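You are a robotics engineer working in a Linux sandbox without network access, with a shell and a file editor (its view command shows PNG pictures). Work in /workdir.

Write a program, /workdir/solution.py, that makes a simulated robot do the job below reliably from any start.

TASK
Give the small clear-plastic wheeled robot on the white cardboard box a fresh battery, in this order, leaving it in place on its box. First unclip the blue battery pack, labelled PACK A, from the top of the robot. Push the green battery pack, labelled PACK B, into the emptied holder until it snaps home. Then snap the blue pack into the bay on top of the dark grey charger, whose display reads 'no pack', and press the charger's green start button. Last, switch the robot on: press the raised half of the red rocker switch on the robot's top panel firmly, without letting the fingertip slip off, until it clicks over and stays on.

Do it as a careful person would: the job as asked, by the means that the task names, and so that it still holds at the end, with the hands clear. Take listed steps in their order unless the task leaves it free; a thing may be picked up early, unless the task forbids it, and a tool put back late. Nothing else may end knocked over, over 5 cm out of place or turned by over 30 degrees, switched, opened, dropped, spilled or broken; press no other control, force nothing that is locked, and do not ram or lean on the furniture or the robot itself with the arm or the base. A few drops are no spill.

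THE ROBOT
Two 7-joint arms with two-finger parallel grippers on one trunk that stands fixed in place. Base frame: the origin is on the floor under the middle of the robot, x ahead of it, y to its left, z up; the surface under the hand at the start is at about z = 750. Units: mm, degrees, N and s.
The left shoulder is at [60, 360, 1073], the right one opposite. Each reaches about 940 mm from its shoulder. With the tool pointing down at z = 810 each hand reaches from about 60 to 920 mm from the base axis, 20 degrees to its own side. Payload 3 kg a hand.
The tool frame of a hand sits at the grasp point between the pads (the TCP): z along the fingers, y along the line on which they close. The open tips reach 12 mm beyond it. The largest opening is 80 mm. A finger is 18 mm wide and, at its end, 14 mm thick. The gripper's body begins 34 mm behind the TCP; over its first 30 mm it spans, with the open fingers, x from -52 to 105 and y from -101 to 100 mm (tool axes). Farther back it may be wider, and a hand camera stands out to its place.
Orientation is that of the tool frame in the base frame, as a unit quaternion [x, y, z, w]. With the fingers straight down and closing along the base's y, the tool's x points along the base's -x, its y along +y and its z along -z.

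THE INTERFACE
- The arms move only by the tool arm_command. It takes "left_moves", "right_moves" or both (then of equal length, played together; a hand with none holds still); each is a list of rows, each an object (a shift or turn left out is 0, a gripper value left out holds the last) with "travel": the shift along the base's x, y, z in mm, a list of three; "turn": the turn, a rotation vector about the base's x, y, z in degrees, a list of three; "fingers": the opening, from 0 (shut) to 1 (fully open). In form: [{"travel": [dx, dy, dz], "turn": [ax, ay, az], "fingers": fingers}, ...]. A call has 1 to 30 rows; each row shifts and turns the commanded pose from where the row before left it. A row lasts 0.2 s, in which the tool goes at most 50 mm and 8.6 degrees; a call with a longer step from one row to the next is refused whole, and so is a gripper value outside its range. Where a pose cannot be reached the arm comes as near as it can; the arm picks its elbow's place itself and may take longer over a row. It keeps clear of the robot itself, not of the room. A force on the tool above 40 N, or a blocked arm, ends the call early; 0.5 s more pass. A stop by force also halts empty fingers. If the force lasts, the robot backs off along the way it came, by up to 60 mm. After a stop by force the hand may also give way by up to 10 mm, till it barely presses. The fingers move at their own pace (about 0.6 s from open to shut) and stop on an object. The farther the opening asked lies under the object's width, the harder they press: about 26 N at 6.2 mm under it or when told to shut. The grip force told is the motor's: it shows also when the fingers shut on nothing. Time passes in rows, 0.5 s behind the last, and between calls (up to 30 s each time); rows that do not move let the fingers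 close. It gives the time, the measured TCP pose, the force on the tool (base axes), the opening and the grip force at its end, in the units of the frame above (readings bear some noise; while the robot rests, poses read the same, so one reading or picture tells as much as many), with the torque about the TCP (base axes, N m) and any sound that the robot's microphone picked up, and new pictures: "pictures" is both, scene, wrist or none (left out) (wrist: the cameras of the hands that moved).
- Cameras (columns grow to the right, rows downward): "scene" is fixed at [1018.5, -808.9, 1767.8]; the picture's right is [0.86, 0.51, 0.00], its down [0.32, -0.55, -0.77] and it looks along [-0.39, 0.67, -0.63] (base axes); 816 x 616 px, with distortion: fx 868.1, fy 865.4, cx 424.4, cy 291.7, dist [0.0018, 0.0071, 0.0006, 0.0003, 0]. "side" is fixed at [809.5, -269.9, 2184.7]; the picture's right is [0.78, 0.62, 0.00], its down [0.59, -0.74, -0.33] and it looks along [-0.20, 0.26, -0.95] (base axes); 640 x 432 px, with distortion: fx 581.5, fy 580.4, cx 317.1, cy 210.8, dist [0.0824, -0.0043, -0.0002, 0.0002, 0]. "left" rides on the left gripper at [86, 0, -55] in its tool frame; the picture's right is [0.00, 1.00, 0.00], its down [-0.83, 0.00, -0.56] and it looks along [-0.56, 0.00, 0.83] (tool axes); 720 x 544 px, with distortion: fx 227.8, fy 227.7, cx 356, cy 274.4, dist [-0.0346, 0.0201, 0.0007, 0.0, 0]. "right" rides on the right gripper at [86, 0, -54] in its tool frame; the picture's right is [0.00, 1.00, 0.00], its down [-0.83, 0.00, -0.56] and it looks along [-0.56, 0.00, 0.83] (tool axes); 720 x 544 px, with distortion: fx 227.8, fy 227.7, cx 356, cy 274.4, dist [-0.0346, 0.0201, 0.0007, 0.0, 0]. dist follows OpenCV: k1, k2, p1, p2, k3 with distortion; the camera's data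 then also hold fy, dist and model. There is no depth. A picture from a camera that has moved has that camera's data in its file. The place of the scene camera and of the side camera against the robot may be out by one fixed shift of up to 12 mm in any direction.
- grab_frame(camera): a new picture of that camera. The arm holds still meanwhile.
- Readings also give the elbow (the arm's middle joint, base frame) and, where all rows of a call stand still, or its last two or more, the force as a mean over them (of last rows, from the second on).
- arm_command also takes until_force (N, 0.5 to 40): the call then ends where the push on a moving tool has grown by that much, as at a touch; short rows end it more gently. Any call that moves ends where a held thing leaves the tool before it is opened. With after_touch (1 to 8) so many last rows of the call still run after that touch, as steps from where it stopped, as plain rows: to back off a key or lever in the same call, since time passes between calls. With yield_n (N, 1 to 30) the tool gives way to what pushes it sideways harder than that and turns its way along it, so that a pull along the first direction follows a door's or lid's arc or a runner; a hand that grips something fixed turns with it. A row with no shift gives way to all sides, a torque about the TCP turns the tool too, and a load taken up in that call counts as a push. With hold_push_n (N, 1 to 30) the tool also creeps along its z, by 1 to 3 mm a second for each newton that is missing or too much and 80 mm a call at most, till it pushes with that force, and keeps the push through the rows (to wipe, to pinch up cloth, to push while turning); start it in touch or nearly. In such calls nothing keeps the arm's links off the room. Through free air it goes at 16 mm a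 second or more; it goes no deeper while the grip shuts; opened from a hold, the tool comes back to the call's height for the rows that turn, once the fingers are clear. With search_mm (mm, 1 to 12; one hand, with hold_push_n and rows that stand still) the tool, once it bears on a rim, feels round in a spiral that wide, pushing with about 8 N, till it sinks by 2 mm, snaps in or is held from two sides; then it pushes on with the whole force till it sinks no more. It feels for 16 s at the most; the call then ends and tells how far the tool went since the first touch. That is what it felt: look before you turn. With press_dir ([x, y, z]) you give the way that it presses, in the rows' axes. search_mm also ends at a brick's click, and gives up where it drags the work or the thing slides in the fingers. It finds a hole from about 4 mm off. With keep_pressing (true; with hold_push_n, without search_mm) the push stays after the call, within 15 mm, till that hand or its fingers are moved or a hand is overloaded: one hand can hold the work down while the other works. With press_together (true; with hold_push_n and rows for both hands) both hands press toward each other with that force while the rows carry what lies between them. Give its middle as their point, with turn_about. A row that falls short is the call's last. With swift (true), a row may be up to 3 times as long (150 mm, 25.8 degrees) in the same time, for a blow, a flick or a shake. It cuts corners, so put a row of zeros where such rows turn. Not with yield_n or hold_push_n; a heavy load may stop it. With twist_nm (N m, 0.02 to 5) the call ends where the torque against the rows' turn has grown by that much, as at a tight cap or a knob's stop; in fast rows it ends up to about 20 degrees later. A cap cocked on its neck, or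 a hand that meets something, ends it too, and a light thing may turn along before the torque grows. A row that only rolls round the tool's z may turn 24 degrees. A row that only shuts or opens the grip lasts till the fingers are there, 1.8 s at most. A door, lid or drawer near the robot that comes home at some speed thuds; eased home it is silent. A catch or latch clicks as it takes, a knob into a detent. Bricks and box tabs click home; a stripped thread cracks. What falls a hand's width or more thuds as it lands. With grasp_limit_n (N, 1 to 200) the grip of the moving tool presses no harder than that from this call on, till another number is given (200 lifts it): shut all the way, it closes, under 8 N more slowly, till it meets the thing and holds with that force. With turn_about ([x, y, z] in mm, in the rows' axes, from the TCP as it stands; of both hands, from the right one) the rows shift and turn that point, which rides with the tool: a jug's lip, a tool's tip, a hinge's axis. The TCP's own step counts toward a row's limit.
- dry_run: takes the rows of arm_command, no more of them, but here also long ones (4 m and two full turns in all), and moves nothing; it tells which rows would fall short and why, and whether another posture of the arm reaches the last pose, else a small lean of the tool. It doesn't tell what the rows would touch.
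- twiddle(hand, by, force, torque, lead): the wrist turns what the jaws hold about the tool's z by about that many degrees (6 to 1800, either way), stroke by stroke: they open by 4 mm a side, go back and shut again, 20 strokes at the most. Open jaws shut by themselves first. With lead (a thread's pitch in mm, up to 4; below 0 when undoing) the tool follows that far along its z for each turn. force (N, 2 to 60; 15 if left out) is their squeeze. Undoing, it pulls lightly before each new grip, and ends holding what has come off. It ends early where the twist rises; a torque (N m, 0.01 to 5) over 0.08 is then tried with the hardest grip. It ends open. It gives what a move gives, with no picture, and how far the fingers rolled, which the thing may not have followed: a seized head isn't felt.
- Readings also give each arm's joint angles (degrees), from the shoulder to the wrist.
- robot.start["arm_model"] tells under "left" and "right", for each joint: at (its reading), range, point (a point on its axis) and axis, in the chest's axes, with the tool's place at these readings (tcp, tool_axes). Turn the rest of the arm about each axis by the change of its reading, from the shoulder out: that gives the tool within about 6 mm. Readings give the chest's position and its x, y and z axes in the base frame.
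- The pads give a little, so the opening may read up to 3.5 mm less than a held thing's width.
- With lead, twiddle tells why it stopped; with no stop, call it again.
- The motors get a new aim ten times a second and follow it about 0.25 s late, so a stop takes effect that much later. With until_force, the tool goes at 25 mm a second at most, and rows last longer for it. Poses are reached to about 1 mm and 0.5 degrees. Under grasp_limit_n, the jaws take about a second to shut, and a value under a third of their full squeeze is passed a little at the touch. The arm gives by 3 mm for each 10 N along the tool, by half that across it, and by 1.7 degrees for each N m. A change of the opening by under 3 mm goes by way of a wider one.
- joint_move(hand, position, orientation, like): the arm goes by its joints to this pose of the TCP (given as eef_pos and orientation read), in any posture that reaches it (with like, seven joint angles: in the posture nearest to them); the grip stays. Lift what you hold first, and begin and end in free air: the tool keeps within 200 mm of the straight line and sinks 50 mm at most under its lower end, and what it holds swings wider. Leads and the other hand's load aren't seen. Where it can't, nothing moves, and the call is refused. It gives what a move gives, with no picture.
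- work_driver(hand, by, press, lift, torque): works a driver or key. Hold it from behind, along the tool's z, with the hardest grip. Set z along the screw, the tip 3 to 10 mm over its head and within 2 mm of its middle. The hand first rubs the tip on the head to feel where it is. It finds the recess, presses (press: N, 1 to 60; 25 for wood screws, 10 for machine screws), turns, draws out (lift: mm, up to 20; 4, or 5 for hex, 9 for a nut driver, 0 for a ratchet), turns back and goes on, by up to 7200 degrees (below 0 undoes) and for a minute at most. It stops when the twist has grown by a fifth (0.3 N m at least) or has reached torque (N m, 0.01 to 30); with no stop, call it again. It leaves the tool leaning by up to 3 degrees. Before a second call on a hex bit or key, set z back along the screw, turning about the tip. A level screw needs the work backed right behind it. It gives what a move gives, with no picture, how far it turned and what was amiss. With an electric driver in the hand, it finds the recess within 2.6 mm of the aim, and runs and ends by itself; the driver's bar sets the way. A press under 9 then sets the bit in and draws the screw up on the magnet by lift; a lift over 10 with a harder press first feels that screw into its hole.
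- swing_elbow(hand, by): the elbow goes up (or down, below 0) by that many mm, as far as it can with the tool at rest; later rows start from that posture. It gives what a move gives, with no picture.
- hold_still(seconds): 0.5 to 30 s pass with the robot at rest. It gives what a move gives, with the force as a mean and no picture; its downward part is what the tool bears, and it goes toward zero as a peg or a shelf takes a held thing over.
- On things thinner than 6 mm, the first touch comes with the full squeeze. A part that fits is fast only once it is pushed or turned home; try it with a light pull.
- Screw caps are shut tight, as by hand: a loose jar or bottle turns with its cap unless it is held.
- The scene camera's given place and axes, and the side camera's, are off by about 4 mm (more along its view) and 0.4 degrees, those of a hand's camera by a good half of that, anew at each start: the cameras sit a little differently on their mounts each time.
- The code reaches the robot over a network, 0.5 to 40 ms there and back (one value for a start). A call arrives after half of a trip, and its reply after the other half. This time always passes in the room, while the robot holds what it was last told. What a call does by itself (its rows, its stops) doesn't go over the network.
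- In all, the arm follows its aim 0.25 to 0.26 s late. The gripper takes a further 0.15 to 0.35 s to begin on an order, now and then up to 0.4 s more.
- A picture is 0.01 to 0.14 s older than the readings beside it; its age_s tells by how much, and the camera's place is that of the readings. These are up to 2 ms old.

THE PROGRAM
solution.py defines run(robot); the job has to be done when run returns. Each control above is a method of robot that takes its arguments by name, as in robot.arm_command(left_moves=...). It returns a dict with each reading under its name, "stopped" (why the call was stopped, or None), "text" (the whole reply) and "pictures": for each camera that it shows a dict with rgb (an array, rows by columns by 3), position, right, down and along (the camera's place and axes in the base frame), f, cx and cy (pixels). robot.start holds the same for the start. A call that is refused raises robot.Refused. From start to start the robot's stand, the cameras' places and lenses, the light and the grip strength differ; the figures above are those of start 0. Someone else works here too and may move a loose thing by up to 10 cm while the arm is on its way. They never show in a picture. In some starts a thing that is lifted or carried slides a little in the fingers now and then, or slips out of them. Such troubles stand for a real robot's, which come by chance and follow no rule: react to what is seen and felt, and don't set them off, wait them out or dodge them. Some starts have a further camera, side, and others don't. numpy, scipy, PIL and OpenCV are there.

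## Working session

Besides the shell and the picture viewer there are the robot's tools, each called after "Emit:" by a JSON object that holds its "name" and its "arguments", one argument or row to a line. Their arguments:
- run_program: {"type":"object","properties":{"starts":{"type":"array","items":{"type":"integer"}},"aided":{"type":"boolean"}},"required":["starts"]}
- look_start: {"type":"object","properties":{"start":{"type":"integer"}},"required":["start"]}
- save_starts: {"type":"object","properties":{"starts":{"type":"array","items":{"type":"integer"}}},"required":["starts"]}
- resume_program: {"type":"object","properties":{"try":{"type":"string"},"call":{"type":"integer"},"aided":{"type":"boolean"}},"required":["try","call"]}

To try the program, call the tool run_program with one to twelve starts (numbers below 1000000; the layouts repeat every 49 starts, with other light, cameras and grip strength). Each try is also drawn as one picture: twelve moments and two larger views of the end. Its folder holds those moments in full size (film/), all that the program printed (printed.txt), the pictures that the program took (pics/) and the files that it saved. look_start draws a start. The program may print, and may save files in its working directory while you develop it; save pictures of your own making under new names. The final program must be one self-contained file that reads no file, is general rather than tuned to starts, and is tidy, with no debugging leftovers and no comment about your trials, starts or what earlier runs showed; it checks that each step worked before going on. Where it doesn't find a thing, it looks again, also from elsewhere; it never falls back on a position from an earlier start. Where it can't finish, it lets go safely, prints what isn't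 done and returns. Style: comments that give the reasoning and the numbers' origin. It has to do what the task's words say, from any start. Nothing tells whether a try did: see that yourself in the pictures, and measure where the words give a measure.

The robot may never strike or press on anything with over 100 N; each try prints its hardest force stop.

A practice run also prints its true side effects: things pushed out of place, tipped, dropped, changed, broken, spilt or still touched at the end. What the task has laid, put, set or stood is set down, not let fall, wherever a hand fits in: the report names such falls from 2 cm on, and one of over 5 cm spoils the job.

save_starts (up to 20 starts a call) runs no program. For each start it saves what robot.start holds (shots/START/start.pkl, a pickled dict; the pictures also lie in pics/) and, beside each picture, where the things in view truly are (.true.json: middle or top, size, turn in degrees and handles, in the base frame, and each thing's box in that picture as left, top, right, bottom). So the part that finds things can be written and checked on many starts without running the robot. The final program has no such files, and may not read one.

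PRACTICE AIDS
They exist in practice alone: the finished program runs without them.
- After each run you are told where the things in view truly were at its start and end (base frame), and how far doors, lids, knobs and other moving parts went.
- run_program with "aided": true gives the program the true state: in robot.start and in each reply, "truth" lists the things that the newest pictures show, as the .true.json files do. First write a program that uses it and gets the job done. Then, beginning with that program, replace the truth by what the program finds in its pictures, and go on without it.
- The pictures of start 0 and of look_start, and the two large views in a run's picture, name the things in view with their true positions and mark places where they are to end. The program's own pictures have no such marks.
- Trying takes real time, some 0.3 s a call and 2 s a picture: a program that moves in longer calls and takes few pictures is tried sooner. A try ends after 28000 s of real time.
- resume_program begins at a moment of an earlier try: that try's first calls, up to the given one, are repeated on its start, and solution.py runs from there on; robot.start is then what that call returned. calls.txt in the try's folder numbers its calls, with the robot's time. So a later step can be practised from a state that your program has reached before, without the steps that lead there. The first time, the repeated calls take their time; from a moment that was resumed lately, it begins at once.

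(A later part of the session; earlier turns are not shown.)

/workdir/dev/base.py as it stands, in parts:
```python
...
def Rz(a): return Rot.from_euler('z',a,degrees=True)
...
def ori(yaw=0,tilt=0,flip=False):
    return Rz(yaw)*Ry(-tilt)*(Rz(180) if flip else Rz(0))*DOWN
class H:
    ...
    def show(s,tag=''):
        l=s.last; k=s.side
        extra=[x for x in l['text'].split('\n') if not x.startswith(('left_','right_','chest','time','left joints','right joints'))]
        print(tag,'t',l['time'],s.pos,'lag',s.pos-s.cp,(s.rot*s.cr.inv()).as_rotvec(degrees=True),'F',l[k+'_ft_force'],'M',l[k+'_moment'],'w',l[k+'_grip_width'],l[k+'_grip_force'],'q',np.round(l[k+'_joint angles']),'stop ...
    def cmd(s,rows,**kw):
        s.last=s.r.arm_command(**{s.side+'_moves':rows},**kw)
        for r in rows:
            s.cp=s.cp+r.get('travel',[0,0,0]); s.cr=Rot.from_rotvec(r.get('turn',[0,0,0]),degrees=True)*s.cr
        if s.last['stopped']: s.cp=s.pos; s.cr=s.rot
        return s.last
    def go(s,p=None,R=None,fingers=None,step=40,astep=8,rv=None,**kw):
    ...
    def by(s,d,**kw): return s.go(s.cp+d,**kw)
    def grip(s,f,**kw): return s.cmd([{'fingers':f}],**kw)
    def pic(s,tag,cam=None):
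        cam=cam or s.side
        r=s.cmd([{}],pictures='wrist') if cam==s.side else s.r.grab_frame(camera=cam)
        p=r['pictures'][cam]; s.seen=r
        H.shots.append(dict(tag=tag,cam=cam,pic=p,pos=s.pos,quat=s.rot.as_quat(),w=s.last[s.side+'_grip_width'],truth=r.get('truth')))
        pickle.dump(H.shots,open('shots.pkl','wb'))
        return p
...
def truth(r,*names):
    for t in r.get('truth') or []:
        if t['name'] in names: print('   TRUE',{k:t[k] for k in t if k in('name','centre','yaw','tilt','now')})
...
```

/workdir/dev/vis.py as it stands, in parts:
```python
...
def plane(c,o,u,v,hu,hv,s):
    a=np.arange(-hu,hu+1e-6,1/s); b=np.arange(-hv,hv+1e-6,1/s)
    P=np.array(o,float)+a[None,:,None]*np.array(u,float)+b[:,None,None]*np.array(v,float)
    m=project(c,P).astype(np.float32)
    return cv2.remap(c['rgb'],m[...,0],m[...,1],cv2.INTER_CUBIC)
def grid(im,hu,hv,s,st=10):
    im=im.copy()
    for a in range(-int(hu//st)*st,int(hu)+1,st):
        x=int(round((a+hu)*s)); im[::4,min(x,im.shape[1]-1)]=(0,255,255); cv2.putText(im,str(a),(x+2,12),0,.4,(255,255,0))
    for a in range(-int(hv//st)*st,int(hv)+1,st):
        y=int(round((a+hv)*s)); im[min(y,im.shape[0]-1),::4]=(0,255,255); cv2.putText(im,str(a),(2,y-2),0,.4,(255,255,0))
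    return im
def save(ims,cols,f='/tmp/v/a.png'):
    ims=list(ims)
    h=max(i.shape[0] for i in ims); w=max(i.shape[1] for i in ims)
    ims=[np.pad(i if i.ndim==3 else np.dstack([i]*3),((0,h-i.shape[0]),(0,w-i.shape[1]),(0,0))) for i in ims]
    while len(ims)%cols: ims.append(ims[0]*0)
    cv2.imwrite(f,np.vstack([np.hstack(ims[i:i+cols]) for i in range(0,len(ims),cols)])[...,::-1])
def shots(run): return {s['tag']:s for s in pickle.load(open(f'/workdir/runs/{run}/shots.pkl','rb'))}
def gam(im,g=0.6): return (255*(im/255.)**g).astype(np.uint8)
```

View /tmp/v/a.png

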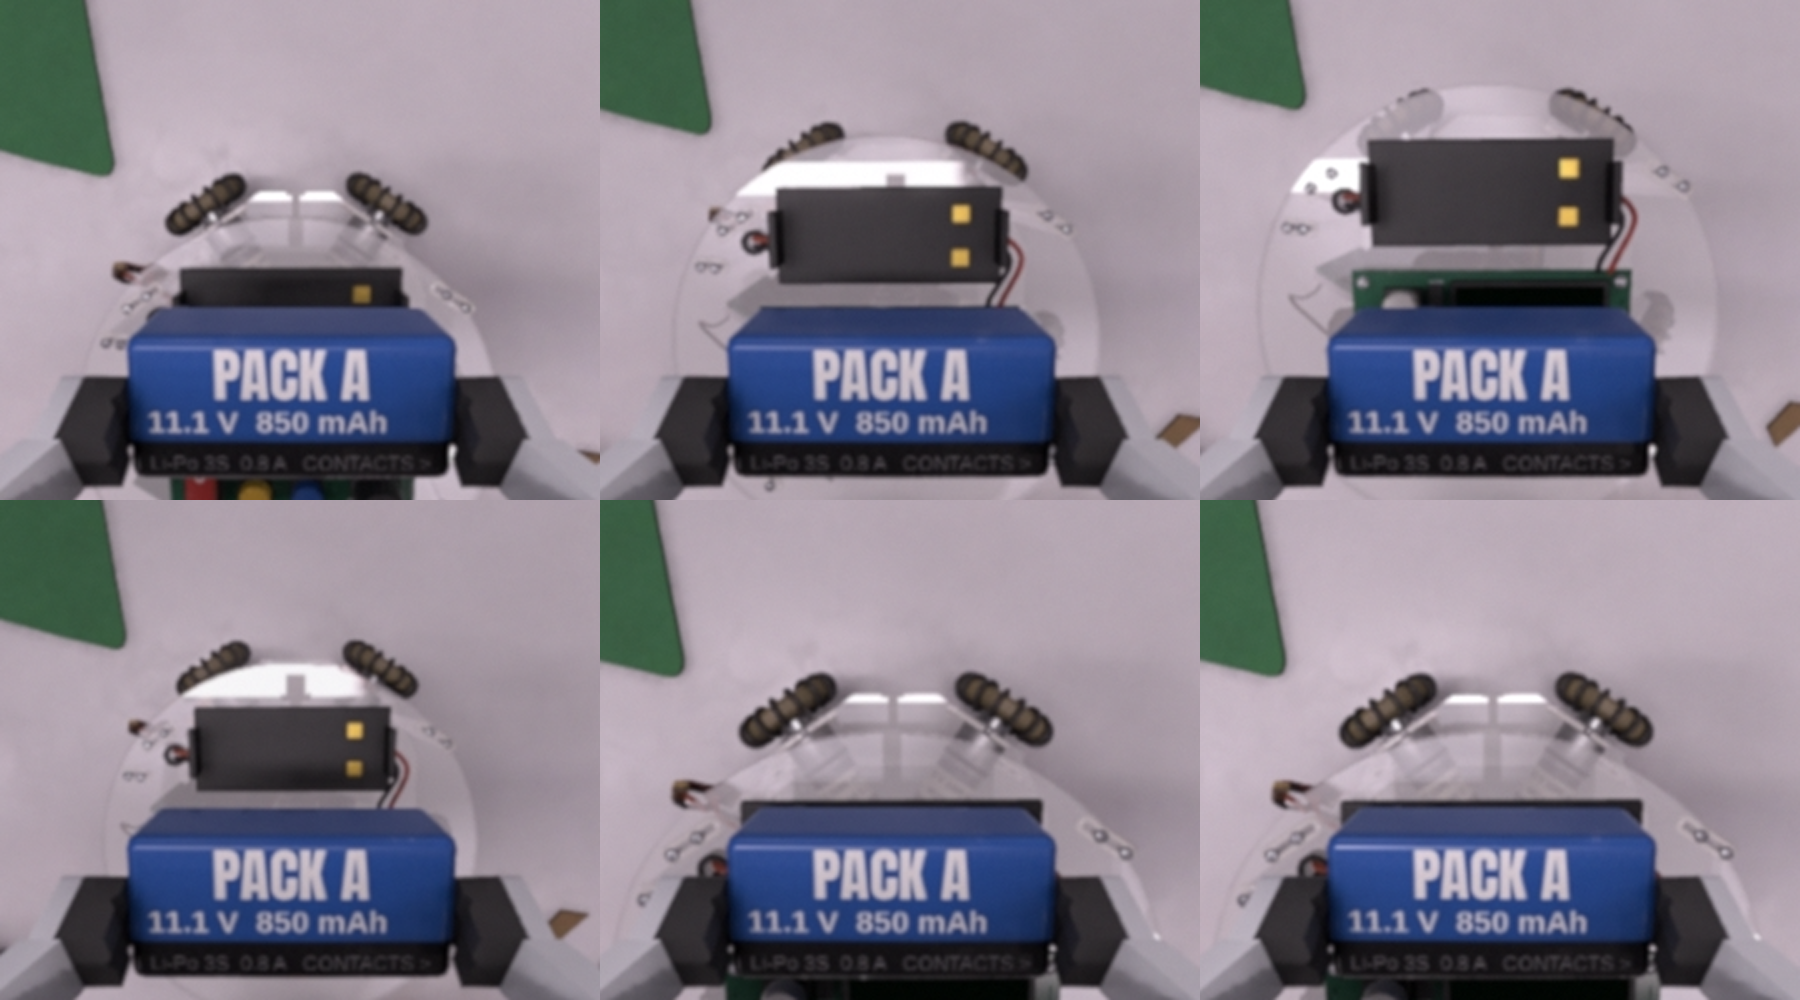

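```bash
cd /workdir; cat >> dev/base.py <<'E'
def brief(L,tag):
    l=L.last; k=L.side; print(tag,L.pos,'cmd',L.cp,'F',l[k+'_ft_force'],'M',l[k+'_moment'],'w',l[k+'_grip_width'],l['stopped'],[x for x in l['text'].split('\n') if 'heard' in x])
def sync(*hs):
    pass
E
cat dev/base.py > solution.py; cat >> solution.py <<'E'
def run(robot):
    robot.start=robot.hold_still(seconds=0.5)
    L=H(robot,'left'); R=H(robot,'right')
    o=ori(0,26,True)
    G=np.array([920.2,231.5,946.4])
    L.go(G+[-20,0,50],o,step=20)
    L.go([780,20,1000],o); L.pic('carry')
    S=np.array([520,0,779.5])
    L.go(S+[0,0,200],o); L.pic('spot')
    L.go(S+[0,0,12],o); L.go(S-[0,0,5],o,step=4,until_force=4); brief(L,'put'); L.show()
    L.grip(1); L.by([0,0,60]); L.pic('Atable')
    B=np.array([625,-115,776.]); ob=ori(24,26,True); Gb=B+Rz(24).apply([-4,0,3])
    R.go([450,-420,1100],ori())
    L.go(Gb+[-60,0,150],ob); L.pic('B0'); L.show('B0')
    L.go(Gb+Rz(24).apply([-30,0,50]),ob); L.pic('B1')
    L.go(Gb+[0,0,25],ob);L.go(Gb,ob,step=5,until_force=4); brief(L,'atB'); L.pic('B2'); L.pic('B2s','scene'); L.grip(0); brief(L,'grip')
    L.by([0,0,60]); L.pic('Bheld'); L.go([750,50,1000],o); L.go(G+[-45,0,40],o); L.pic('Bover')
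    L.go(G+[0,0,16],o,step=15); L.go(G-[0,0,4],o,step=3,until_force=8); brief(L,'ins'); L.cmd([{}]*2); brief(L,'ins'); L.grip(1); L.by([0,0,30]); L.go(G+[-45,0,50],o); L.pic('Bin')
    truth(L.seen,'spare battery pack','wheeled chassis')
    L.go([700,330,1080],o)
    R.go(R.cp,rv=[0,0,180],astep=20); R.show('flipR')
    R.go(S+[-30,0,150],o); R.pic('RA0'); R.show()
    R.go(S+[-30,0,50],o); R.pic('RA1'); R.show()
    R.go(S+[0,0,25],o); R.go(S,o,step=5,until_force=4); R.show('atA'); R.grip(0); brief(R,'grip'); R.by([0,0,90]); R.pic('Aheld')
    Gc=np.array([686-4,-250,816.5])
    R.go(Gc+[-80,0,90],o); R.pic('C0'); R.go(Gc+[-45,0,35],o); R.pic('C1'); R.show()
    R.go(Gc+[0,0,16],o,step=15); R.go(Gc-[0,0,4],o,step=3,until_force=8); brief(R,'ins'); R.cmd([{}]*2); brief(R,'ins'); R.grip(1); R.by([0,0,30]); R.go(Gc+[-55,0,60],o,fingers=1); R.pic('Ain')
    truth(R.seen,'battery pack','pack charger')
    R.grip(0); R.pic('shutfingers')
    P=np.array([633+2.8,-289,791+14.7])
    R.go(P+[0,0,25],o); R.pic('btn'); R.go(P+[0,0,4],o,step=10)
    for i in range(10):
        R.cmd([{'travel':[0,0,-1.5]},{},{}]); brief(R,'  btn%d'%i)
        if R.last['right_ft_force'][2]>9: break
    R.go(Gc+[-55,0,60],o,fingers=1); brief(R,'up'); R.pic('started'); R.r.hold_still(seconds=3); R.pic('started2')
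    R.go([500,-350,1050],o)
    W=np.array([851.5+2.8,266+3,927.5+14.7])
    L.go(W+[0,0,60],o); L.pic('sw0'); L.grip(0); L.go(W+[0,0,20],o); L.pic('sw1'); L.go(W+[0,0,4],o,step=10)
    for i in range(14):
        L.cmd([{'travel':[0,0,-1.5]},{},{}]); brief(L,'  sw%d'%i)
        if L.last['left_ft_force'][2]>14: break
    L.pic('sw2'); L.pic('sw2s','scene')
    L.go(W+[0,0,60],o,fingers=1); L.pic('sw3'); L.r.hold_still(seconds=3); L.pic('sw4')
    L.go([700,330,1080],o)
E
```

```text
(no output)
```

Emit:
{"name": "resume_program", "arguments": {
  "try": "005_start1",
  "call": 39,
  "aided": true
}}

```text
start 1: the program ran to its end; ended at 163 s after 96 calls; force stops 0; side effects: none; picture: runs/007_start1/film.png
truly, at the start (base frame, mm): wheeled chassis middle [881.0, 238.0, 857.0], turned -90.0 degrees; pack charger middle [662.0, -250.0, 774.0], turned -90.0 degrees; charger start button middle [633.0, -289.0, 785.0], slid to -0.0 (shut 0.0, open 2.0); chassis power switch middle [858.0, 266.0, 924.0], turned to -12.0 degrees (shut -12.0, open 12.0); roller button middle [854.0, 246.0, 922.0], slid to -0.0 (shut 0.0, open 2.0); kick button middle [854.0, 226.0, 922.0], slid to -0.0 (shut 0.0, open 2.0); speed dial middle [857.0, 200.0, 928.0], turned to 0.0 degrees (shut 0.0, open 270.0); zero button middle [886.0, 262.0, 922.0], slid to -0.0 (shut 0.0, open 2.0); wooden gear middle [808.0, 281.0, 837.0], turned to 0.0 degrees (shut 0.0, open 360.0); orange ball middle [625.0, 230.0, 785.0], turned -90.0 degrees; battery pack middle [924.0, 232.0, 930.0], turned -90.0 degrees; dribbler roller middle [810.0, 229.0, 828.0], turned to -0.0 degrees (shut 0.0, open 360.0); parts dish middle [625.0, 230.0, 767.0], turned -90.0 degrees
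truly, at the end (base frame, mm): wheeled chassis middle [882.0, 237.0, 857.0], turned -90.0 degrees; pack charger middle [662.0, -251.0, 774.0], turned -90.0 degrees; charger start button middle [633.0, -290.0, 785.0], slid to -0.0 (shut 0.0, open 2.0); chassis power switch middle [859.0, 265.0, 924.0], turned to 12.0 degrees (shut -12.0, open 12.0); roller button middle [855.0, 245.0, 922.0], slid to -0.0 (shut 0.0, open 2.0); kick button middle [855.0, 225.0, 922.0], slid to -0.0 (shut 0.0, open 2.0); zero button middle [887.0, 261.0, 922.0], slid to -0.0 (shut 0.0, open 2.0); speed dial middle [858.0, 199.0, 928.0], turned to 0.0 degrees (shut 0.0, open 270.0); wooden gear middle [808.0, 281.0, 837.0], turned to -0.0 degrees (shut 0.0, open 360.0); spare battery pack middle [925.0, 231.0, 934.0], turned -90.0 degrees; dribbler roller middle [811.0, 229.0, 828.0], turned to 0.0 degrees (shut 0.0, open 360.0); motor lead middle [591.0, -343.0, 751.0], turned -65.0 degrees; orange ball middle [625.0, 230.0, 785.0], turned -90.0 degrees; kicker plate middle [825.0, 230.0, 802.0], slid to -0.0 (shut 0.0, open 12.0); board on its block middle [610.0, -440.0, 757.0], turned -90.0 degrees; battery pack middle [686.0, -250.0, 800.0], turned -90.0 degrees
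truly, parts that move: charger start button slides from 0 (shut) to 2 (open) mm: -0 at the start, -0 to 2 on the way, -0 at the end; chassis power switch turns from -12 (shut) to 12 (open) degrees: -12 at the start, -12 to 12 on the way, 12 at the end; roller button slides from 0 (shut) to 2 (open) mm: -0 at the start, -0 to -0 on the way, -0 at the end; kick button slides from 0 (shut) to 2 (open) mm: -0 at the start, -0 to -0 on the way, -0 at the end; speed dial turns from 0 (shut) to 270 (open) degrees: 0 at the start, 0 to 0 on the way, 0 at the end; zero button slides from 0 (shut) to 2 (open) mm: -0 at the start, -0 to -0 on the way, -0 at the end; wooden gear turns from 0 (shut) to 360 (open) degrees: 0 at the start, 0 to 0 on the way, -0 at the end; dribbler roller turns from 0 (shut) to 360 (open) degrees: -0 at the start, -0 to -0 on the way, 0 at the end
ch as was asked; the commanded pose now lies on the row's line, as far along as the tool got ['heard: snap']
ins [ 680.9 -250.3  817.7] cmd [ 681.1 -250.2  817.7] F [2.5, 0.4, -1.9] M [0.01, 0.03, -0.02] w 71.1 None []
   TRUE {'name': 'pack charger', 'centre': [662.0, -251.0, 774.0], 'yaw': -90.0, 'tilt': 0}
   TRUE {'name': 'battery pack', 'centre': [686.0, -251.0, 800.0], 'yaw': -90.0, 'tilt': 0}
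  btn0 [ 634.9 -289.1  807.7] cmd [ 635.8 -289.   808.2] F [-0.5, -0.8, -0.4] M [0.01, 0.0, 0.03] w 0.1 None []
  btn1 [ 634.7 -289.2  806.4] cmd [ 635.8 -289.   806.7] F [0.5, 0.1, 0.0] M [-0.01, -0.03, -0.01] w 0.1 None []
  btn2 [ 634.7 -289.5  805.8] cmd [ 635.8 -289.   805.2] F [1.3, -0.7, 0.9] M [0.02, 0.02, 0.0] w 0.1 None []
  btn3 [ 634.2 -289.4  804.2] cmd [ 635.8 -289.   803.7] F [0.2, -0.5, 2.7] M [-0.01, 0.01, 0.02] w 0.1 None ['heard: click, click']
  btn4 [ 634.2 -289.4  804.1] cmd [ 635.8 -289.   802.2] F [0.3, -0.6, 4.7] M [-0.01, 0.04, 0.0] w 0.1 None []
  btn5 [ 634.2 -289.4  804. ] cmd [ 635.8 -289.   800.7] F [-1.1, -1.3, 8.5] M [-0.01, 0.02, 0.01] w 0.1 None []
  btn6 [ 634.2 -289.4  804. ] cmd [ 635.8 -289.   799.2] F [-2.1, -1.4, 11.8] M [-0.01, 0.07, 0.02] w 0.1 None []
up [ 626.7 -250.7  875.2] cmd [ 627.  -250.   876.5] F [0.1, -0.4, -0.2] M [0.03, 0.0, -0.02] w 79.9 None ['heard: click']
  sw0 [855.9 267.  945. ] cmd [854.3 269.  944.7] F [0.6, -1.0, 0.3] M [-0.01, 0.0, 0.01] w 0.0 None []
  sw1 [855.6 266.9 943.2] cmd [854.3 269.  943.2] F [0.0, -0.4, -0.3] M [-0.01, 0.02, -0.02] w 0.0 None []
  sw2 [854.8 266.9 943. ] cmd [854.3 269.  941.7] F [1.2, 0.2, 1.0] M [-0.04, -0.02, -0.01] w 0.0 None []
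  sw3 [854.7 266.8 940.6] cmd [854.3 269.  940.2] F [1.1, 0.4, -0.6] M [0.02, 0.01, 0.02] w 0.0 None ['heard: click']
  sw4 [854.8 266.8 940.3] cmd [854.3 269.  938.7] F [0.1, 0.8, 1.6] M [-0.01, 0.0, 0.02] w 0.0 None []
  sw5 [854.8 266.8 940.3] cmd [854.3 269.  937.2] F [0.7, 0.3, 3.2] M [-0.01, 0.01, -0.01] w 0.0 None []
  sw6 [854.9 266.8 940.2] cmd [854.3 269.  935.7] F [-1.0, 0.6, 7.0] M [-0.01, 0.06, -0.01] w 0.0 None []
  sw7 [855.  266.8 940.2] cmd [854.3 269.  934.2] F [-1.9, -0.2, 8.8] M [0.0, 0.06, -0.04] w 0.0 None []
  sw8 [854.9 266.7 940.2] cmd [854.3 269.  932.7] F [1.1, -0.1, 9.3] M [0.01, 0.06, 0.0] w 0.0 None []
  sw9 [854.8 266.6 940.2] cmd [854.3 269.  931.2] F [-0.5, 0.9, 10.4] M [0.03, 0.04, 0.0] w 0.0 None []
  sw10 [855.2 266.6 940.1] cmd [854.3 269.  929.7] F [-1.7, 0.4, 14.8] M [0.02, 0.09, -0.02] w 0.0 None []
```

```bash
cd /workdir; head -16 runs/007_start1/printed.txt | cut -c1-400; cat > /tmp/t.py <<'E'
import sys; sys.path.insert(0,'/workdir/dev')
from vis import *
S=shots('007_start1')
ims=[cv2.resize(S[k]['pic']['rgb'][150:400,210:510],None,fx=1.6,fy=1.6,interpolation=cv2.INTER_CUBIC) for k in ('B1','B2','Bheld','Bin','C1','Ain','btn','started','started2','sw1','sw2','sw4')]
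save(ims,4)
E
python3 /tmp/t.py
```

```text
put [519.1  -0.7 780.1] cmd [519.1  -0.7 780.1] F [-0.2, 0.2, 1.6] M [-0.04, 0.01, 0.03] w 71.5 stopped in row 5 (left hand): the force on the tool changed by as much as was asked; the commanded pose now lies on the row's line, as far along as the tool got []
 t 55.0 [519.1  -0.7 780.1] lag [0. 0. 0.] [0. 0. 0.] F [-0.2, 0.2, 1.6] M [-0.04, 0.01, 0.03] w 71.5 34.0 q [ 54.  35. -20. 123. -61.   6. -80.] stop stopped in row 5 (left hand): the force on the tool changed by as much as was asked; the commanded pose now lies on the row's line, as far along as the tool got ["stopped in row 5 (left hand): the force on the tool changed by as much as was asked; t
B0 t 61.9 [ 562.8 -116.1  927.9] lag [ 1.5  0.5 -1.1] [ 0.  -0.1  0. ] F [0.1, -0.4, -0.1] M [0.0, 0.03, 0.01] w 80.1 0.1 q [ 52.  31.  -4.  99. -32.  46. -86.] stop None []
atB [ 621.9 -115.7  778.3] cmd [ 621.3 -116.6  779. ] F [-0.1, 0.2, -0.5] M [0.01, 0.01, 0.01] w 80.1 None []
grip [ 622.  -115.7  778.6] cmd [ 621.3 -116.6  779. ] F [-1.2, 0.0, -0.3] M [-0.02, 0.02, 0.01] w 71.3 None []
ins [922.  231.8 949.1] cmd [922.  231.8 949.1] F [0.2, 0.3, -0.1] M [-0.02, 0.0, 0.01] w 71.3 stopped in row 7 (left hand): the force on the tool changed by as much as was asked; the commanded pose now lies on the row's line, as far along as the tool got []
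ins [922.2 231.8 949.2] cmd [922.  231.8 949.1] F [0.7, -0.5, -0.9] M [0.05, -0.05, 0.02] w 71.3 None []
   TRUE {'name': 'wheeled chassis', 'centre': [881.0, 238.0, 857.0], 'yaw': -90.0, 'tilt': 0}
   TRUE {'name': 'spare battery pack', 'centre': [925.0, 232.0, 934.0], 'yaw': -90.0, 'tilt': 0}
flipR t 87.8 [ 449.9 -420.2 1100.3] lag [-0.1 -0.2  0.3] [-0.1 -0.1  0.5] F [0.2, 0.8, -0.1] M [0.01, 0.0, -0.03] w 79.9 0.0 q [  34.  -36.  -37.  142.  -22.   70. -170.] stop None []
 t 91.4 [486.5  -0.4 928.5] lag [-3.5 -0.4 -1. ] [ 0.1 -0.   0. ] F [0.8, 0.1, 0.8] M [-0.01, -0.01, 0.0] w 79.9 0.0 q [ 48.   9.  -8. 135. -46.  21. -99.] stop None []
 t 93.3 [488.2  -0.2 831.8] lag [-1.8 -0.2  2.3] [ 0.1 -0.   0. ] F [0.5, -0.6, 0.1] M [0.01, -0.01, 0.01] w 79.9 0.0 q [ 54.  24. -17. 131. -60.  11. -82.] stop None []
atA t 95.6 [518.6  -0.7 780.3] lag [-1.4 -0.7  0.8] [ 0.1 -0.   0. ] F [-1.1, 0.6, 0.5] M [-0.03, 0.01, -0.01] w 79.9 0.0 q [ 54.  35. -19. 124. -62.   6. -79.] stop None []
grip [518.6  -0.6 780.4] cmd [520.    0.  779.5] F [0.2, 0.2, 0.0] M [0.03, -0.01, 0.0] w 71.3 None []
 t 103.9 [ 635.1 -249.   853.2] lag [-1.9  1.   1.7] [-0.1 -0.1 -0.2] F [0.2, -0.1, -1.0] M [-0.02, -0.01, -0.01] w 71.1 33.8 q [  18.   24.  -13.  132.  -41.   -2. -131.] stop None []
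ins [ 681.1 -250.2  817.7] cmd [ 681.1 -250.2  817.7] F [0.2, -0.1, 0.8] M [0.02, 0.01, -0.01] w 71.1 stopped in row 7 (right hand): the force on the tool changed by as much as was asked; the commanded pose now lies on the row's line, as far along as the tool got ['heard: snap']
```

View /tmp/v/a.png

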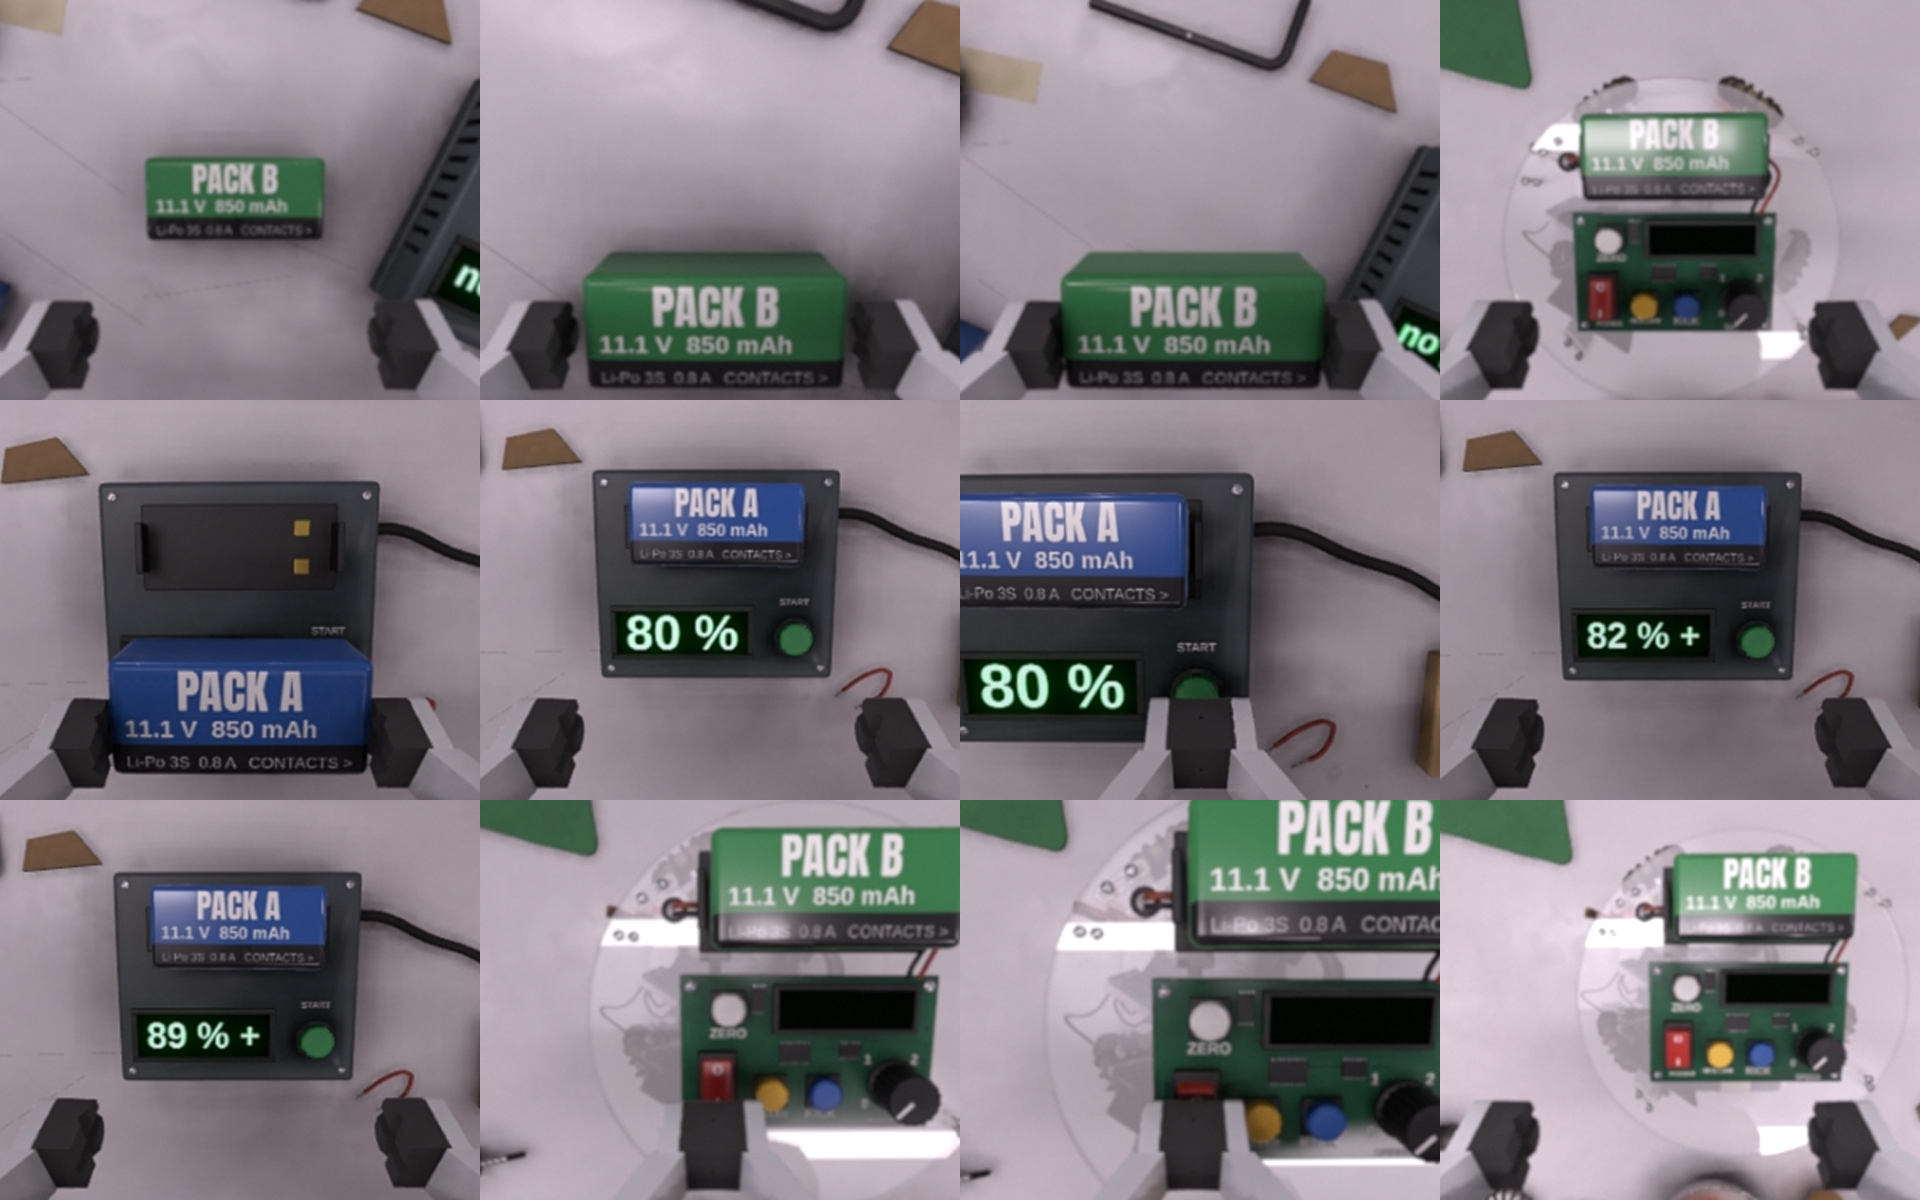

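```bash
cd /workdir; cat > /tmp/t.py <<'E'
import sys; sys.path.insert(0,'/workdir/dev')
from vis import *
ims=[]
for s in (0,1,2,5,8,13):
    d=pickle.load(open(f'shots/{s}/start.pkl','rb'))
    for h in ('left','right'):
        im=d['pictures'][h]['rgb']
        ims.append(cv2.resize(gam(np.hstack([im[320:410,205:285],im[320:410,428:508]]),.6),None,fx=4,fy=4,interpolation=cv2.INTER_CUBIC))
save(ims,3)
for s in range(0,40,4):
    d=pickle.load(open(f'shots/{s}/start.pkl','rb'))
    print([(h,p['f'],p['cx'],p['cy'],p['dist'][0]) for h,p in d['pictures'].items()], d['left_grip_width'])
E
python3 /tmp/t.py
```

```text
[('scene', 868.1, 424.4, 291.7, np.float64(0.0018)), ('right', 227.8, 356.0, 274.4, np.float64(-0.0346)), ('left', 227.8, 356.0, 274.4, np.float64(-0.0346)), ('side', 581.5, 317.1, 210.8, np.float64(0.0824))] 79.8
[('scene', 581.2, 424.4, 291.7, np.float64(0.0018)), ('right', 227.8, 356.0, 274.4, np.float64(-0.0346)), ('left', 227.8, 356.0, 274.4, np.float64(-0.0346)), ('side', 379.1, 317.1, 210.8, np.float64(0.0824))] 80.0
[('scene', 777.6, 424.4, 291.7, np.float64(0.0018)), ('right', 227.8, 356.0, 274.4, np.float64(-0.0346)), ('left', 227.8, 356.0, 274.4, np.float64(-0.0346)), ('side', 467.3, 317.1, 210.8, np.float64(0.0824))] 80.1
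[('scene', 587.7, 424.4, 291.7, np.float64(0.0018)), ('right', 227.8, 356.0, 274.4, np.float64(-0.0346)), ('left', 227.8, 356.0, 274.4, np.float64(-0.0346)), ('side', 552.7, 317.1, 210.8, np.float64(0.0824))] 80.1
[('scene', 598.7, 424.4, 291.7, np.float64(0.0018)), ('right', 227.8, 356.0, 274.4, np.float64(-0.0346)), ('left', 227.8, 356.0, 274.4, np.float64(-0.0346)), ('side', 419.9, 317.1, 210.8, np.float64(0.0824))] 80.0
[('scene', 657.6, 424.4, 291.7, np.float64(0.0018)), ('right', 227.8, 356.0, 274.4, np.float64(-0.0346)), ('left', 227.8, 356.0, 274.4, np.float64(-0.0346)), ('side', 398.1, 317.1, 210.8, np.float64(0.0824))] 80.1
[('scene', 868.1, 424.4, 291.7, np.float64(0.0018)), ('right', 227.8, 356.0, 274.4, np.float64(-0.0346)), ('left', 227.8, 356.0, 274.4, np.float64(-0.0346)), ('side', 581.5, 317.1, 210.8, np.float64(0.0824))] 80.3
[('scene', 868.1, 424.4, 291.7, np.float64(0.0018)), ('right', 227.8, 356.0, 274.4, np.float64(-0.0346)), ('left', 227.8, 356.0, 274.4, np.float64(-0.0346)), ('side', 405.5, 317.1, 210.8, np.float64(0.0824))] 79.9
[('scene', 665.4, 424.4, 291.7, np.float64(0.0018)), ('right', 227.8, 356.0, 274.4, np.float64(-0.0346)), ('left', 227.8, 356.0, 274.4, np.float64(-0.0346)), ('side', 581.5, 317.1, 210.8, np.float64(0.0824))] 80.2
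[('scene', 649.1, 424.4, 291.7, np.float64(0.0018)), ('right', 227.8, 356.0, 274.4, np.float64(-0.0346)), ('left', 227.8, 356.0, 274.4, np.float64(-0.0346)), ('side', 398.9, 317.1, 210.8, np.float64(0.0824))] 80.1
```

View /tmp/v/a.png

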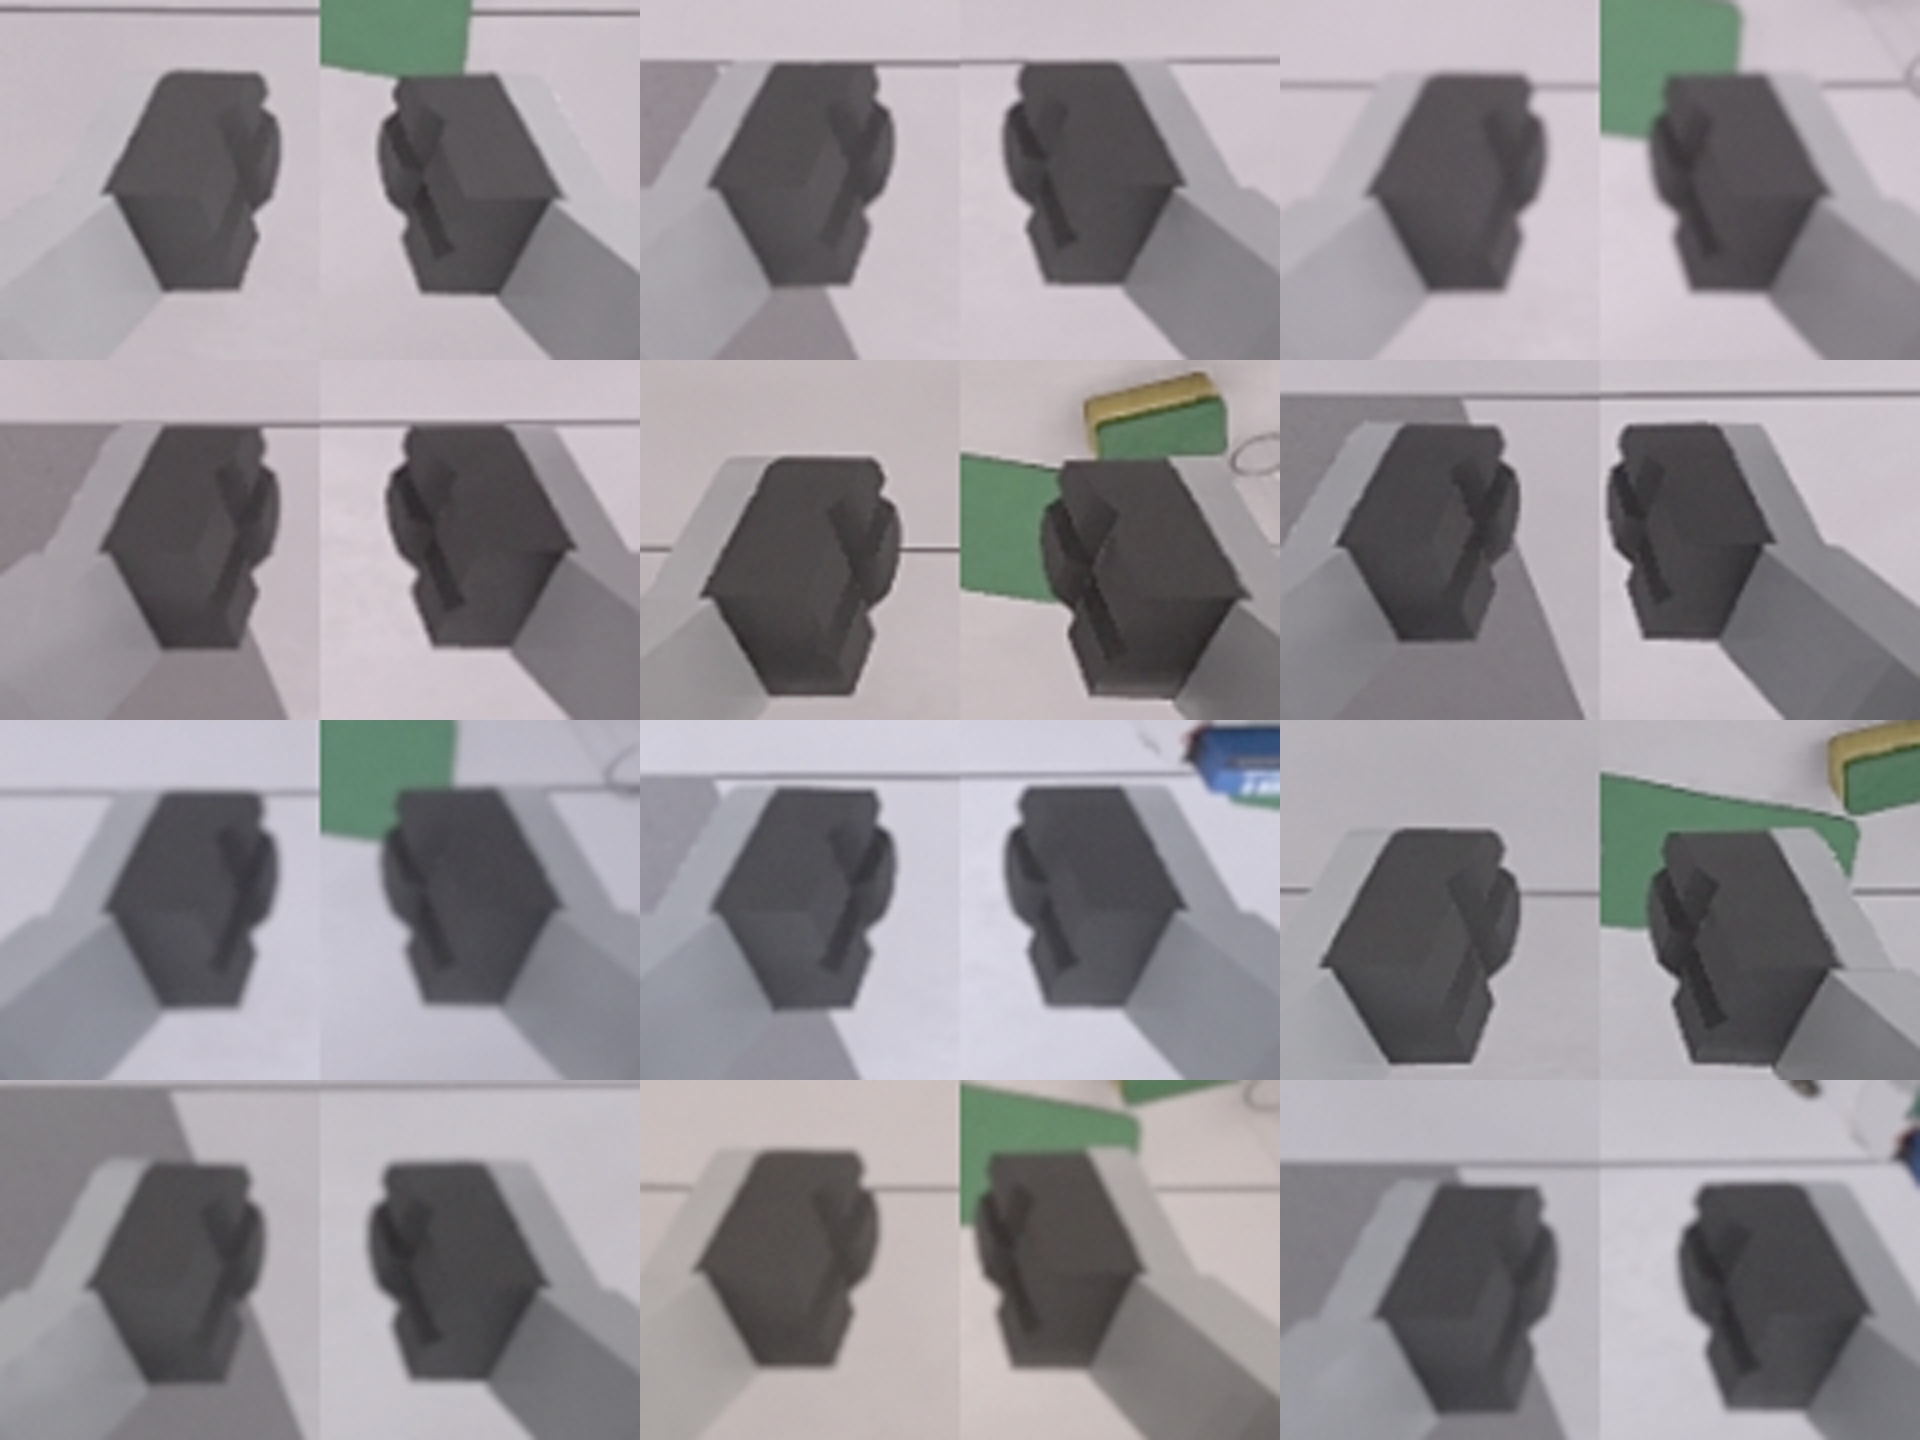

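```bash
cd /workdir; cat > /tmp/t.py <<'E'
import sys; sys.path.insert(0,'/workdir/dev')
from vis import *
from scipy.spatial.transform import Rotation as Rot
np.set_printoptions(precision=2,suppress=True,linewidth=160)
M=[];ims=[]
for s in range(40):
    d=pickle.load(open(f'shots/{s}/start.pkl','rb'))
    for h in ('left','right'):
        p=d['pictures'][h]; R=Rot.from_quat(d[h+'_orientation']).inv()
        c=dict(p,position=R.apply(p['position']-d[h+'_eef_pos']),right=R.apply(p['right']),down=R.apply(p['down']),along=R.apply(p['along']))
        M.append(np.r_[c['position'],c['along']*57.3,c['right']*57.3])
        for sg in (-1,1):
            ims.append(plane(c,[9,sg*46,-5],[0,sg,0],[0,0,-1],15,25,6).astype(np.float32))
M=np.array(M); print(M[:8]); print(M.mean(0),M.std(0))
# align
g=[cv2.cvtColor(np.minimum(i/np.percentile(i,80),.7).astype(np.float32),cv2.COLOR_RGB2GRAY) for i in ims]
ref=np.mean(g,0)
for it in range(3):
    W=[]
    for a in g:
        w=np.eye(2,3,dtype=np.float32)
        try: _,w=cv2.findTransformECC(ref,a,w,cv2.MOTION_TRANSLATION,(3,100,1e-5),None,9)
        except Exception as e: print('fail')
        W.append(w)
    W=np.array(W); W[:,:,2]-=W[:,:,2].mean(0)
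    ref=np.mean([cv2.warpAffine(a,w,a.shape[::-1],flags=cv2.WARP_INVERSE_MAP|1,borderMode=1) for a,w in zip(g,W)],0)
print(W[:,:,2].std(0)/6, np.abs(W[:,:,2]).max(0)/6)
m=np.mean([cv2.warpAffine(a,w,a.shape[1::-1],flags=cv2.WARP_INVERSE_MAP|1,borderMode=1) for a,w in zip(ims,W)],0).astype(np.uint8)
m=cv2.resize(m,None,fx=3,fy=3,interpolation=cv2.INTER_CUBIC)
save([grid(gam(m),15,25,18,5)],1)
E
python3 /tmp/t.py
```

```text
[[ 85.8   -0.4  -54.8  -32.2   -0.07  47.4   -0.01  57.3    0.07]
 [ 86.    -0.6  -55.2  -32.19  -0.06  47.4   -0.02  57.3    0.06]
 [ 85.5    0.3  -54.7  -32.19   0.    47.4   -0.03  57.3   -0.03]
 [ 85.4    0.8  -55.3  -32.17  -0.01  47.41  -0.03  57.3   -0.02]
 [ 85.5    0.2  -54.3  -32.21   0.05  47.38  -0.03  57.3   -0.07]
 [ 85.1    0.8  -55.3  -32.2    0.05  47.39  -0.02  57.3   -0.07]
 [ 85.8   -0.5  -54.8  -32.21  -0.12  47.39  -0.11  57.3    0.07]
 [ 85.8   -0.8  -54.9  -32.2   -0.1   47.4   -0.1   57.3    0.05]]
[ 85.57   0.04 -54.95 -32.22  -0.01  47.39  -0.02  57.3    0.  ] [0.47 0.53 0.3  0.04 0.05 0.03 0.06 0.   0.05]
[1.99 1.88] [5.68 4.57]
```

View /tmp/v/a.png

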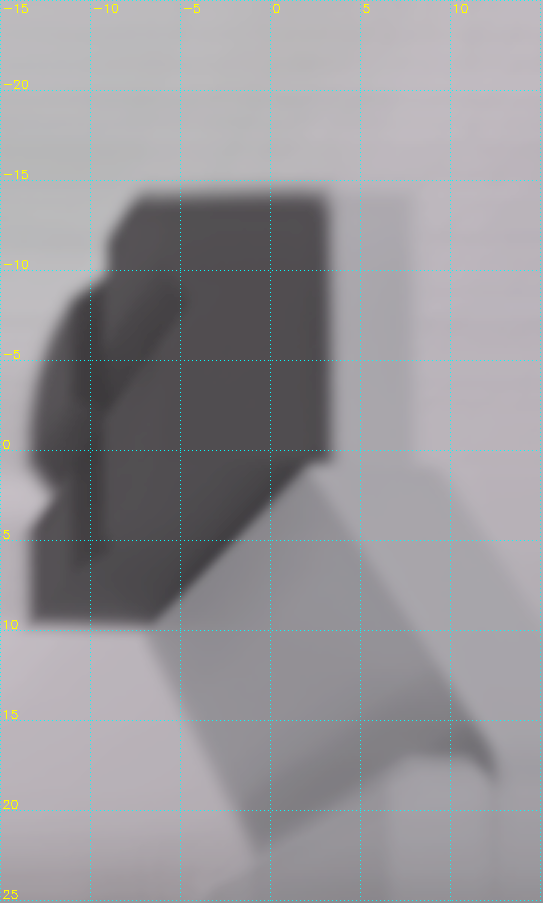

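```bash
cd /workdir; cat > /tmp/t.py <<'E'
import sys; sys.path.insert(0,'/workdir/dev')
from vis import *
from scipy.spatial.transform import Rotation as Rot
np.set_printoptions(precision=2,suppress=True,linewidth=160)
for run in ('005_start1','007_start1'):
  for k,s in shots(run).items():
    if s['cam'] in('left','right'):
        p=s['pic']; R=Rot.from_quat(s['quat']); print(k,s['cam'],R.inv().apply(p['position']-s['pos']),R.inv().apply(p['along'])*57.3,'world', p['position']-s['pos']-R.apply([85.57,0,-54.95]))
E
python3 /tmp/t.py
```

```text
above left [ 85.75  -0.27 -54.65] [-32.26   0.02  47.36] world [ 0.29  0.27 -0.19]
above2 left [ 85.67  -0.37 -54.47] [-32.26   0.03  47.36] world [ 0.29  0.37 -0.39]
open left [ 85.89  -0.27 -54.48] [-32.27   0.03  47.35] world [ 0.49  0.27 -0.29]
shut left [ 85.85  -0.23 -54.39] [-32.27  -0.02  47.35] world [ 0.49  0.23 -0.39]
pulled left [ 85.67  -0.59 -54.25] [-32.19   0.04  47.4 ] world [ 0.39  0.59 -0.59]
carry left [ 85.99  -0.16 -54.51] [-32.27  -0.03  47.35] world [ 0.57  0.16 -0.21]
spot left [ 85.72  -0.26 -54.41] [-32.29  -0.04  47.33] world [ 0.37  0.26 -0.41]
Atable left [ 85.85  -0.36 -54.46] [-32.29  -0.05  47.33] world [ 0.47  0.36 -0.31]
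B0 left [ 86.15  -0.14 -54.44] [-32.27  -0.09  47.35] world [ 0.62  0.43 -0.2 ]
B1 left [ 86.11  -0.31 -54.68] [-32.26  -0.08  47.35] world [ 0.42  0.53 -0.  ]
B2 left [ 86.2    0.12 -54.31] [-32.27  -0.09  47.35] world [ 0.82  0.23 -0.3 ]
Bheld left [ 86.19  -0.23 -54.42] [-32.29  -0.09  47.34] world [ 0.62  0.53 -0.2 ]
Bover left [ 85.75  -0.07 -54.63] [-32.29  -0.02  47.34] world [ 0.3   0.07 -0.21]
Bin left [ 85.96  -0.69 -54.56] [-32.35  -0.06  47.29] world [ 0.52  0.69 -0.18]
RA0 right [ 86.19  -0.75 -55.08] [-32.23   0.    47.37] world [0.5  0.75 0.39]
RA1 right [ 85.83  -0.85 -55.47] [-32.24  -0.    47.37] world [0.   0.85 0.59]
Aheld right [ 86.07  -0.79 -54.9 ] [-32.32   0.04  47.32] world [0.47 0.79 0.18]
C0 right [ 86.07  -0.54 -54.91] [-32.26   0.06  47.36] world [0.47 0.54 0.18]
C1 right [ 86.25  -0.64 -55.04] [-32.27   0.03  47.35] world [0.57 0.64 0.38]
Ain right [ 86.14  -0.82 -55.14] [-32.21   0.03  47.39] world [0.43 0.82 0.42]
shutfingers right [ 86.18  -0.82 -55.23] [-32.21   0.03  47.39] world [0.43 0.82 0.52]
btn right [ 85.92  -0.62 -54.91] [-32.22   0.02  47.39] world [0.33 0.62 0.12]
started right [ 86.32  -0.47 -55.05] [-32.24   0.03  47.37] world [0.63 0.47 0.42]
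started2 right [ 86.32  -0.42 -55.05] [-32.23  -0.08  47.37] world [0.63 0.43 0.42]
sw0 left [ 85.95   0.06 -54.68] [-32.27  -0.11  47.35] world [ 0.46 -0.05 -0.08]
sw1 left [ 85.9   -0.05 -54.81] [-32.27  -0.1   47.35] world [0.36 0.05 0.02]
sw2 left [ 85.76  -0.63 -54.95] [-32.24   0.05  47.37] world [0.17 0.63 0.08]
sw3 left [ 86.05  -0.33 -54.51] [-32.31  -0.01  47.32] world [ 0.62  0.33 -0.18]
sw4 left [ 86.05  -0.33 -54.51] [-32.31  -0.01  47.32] world [ 0.62  0.33 -0.18]
```

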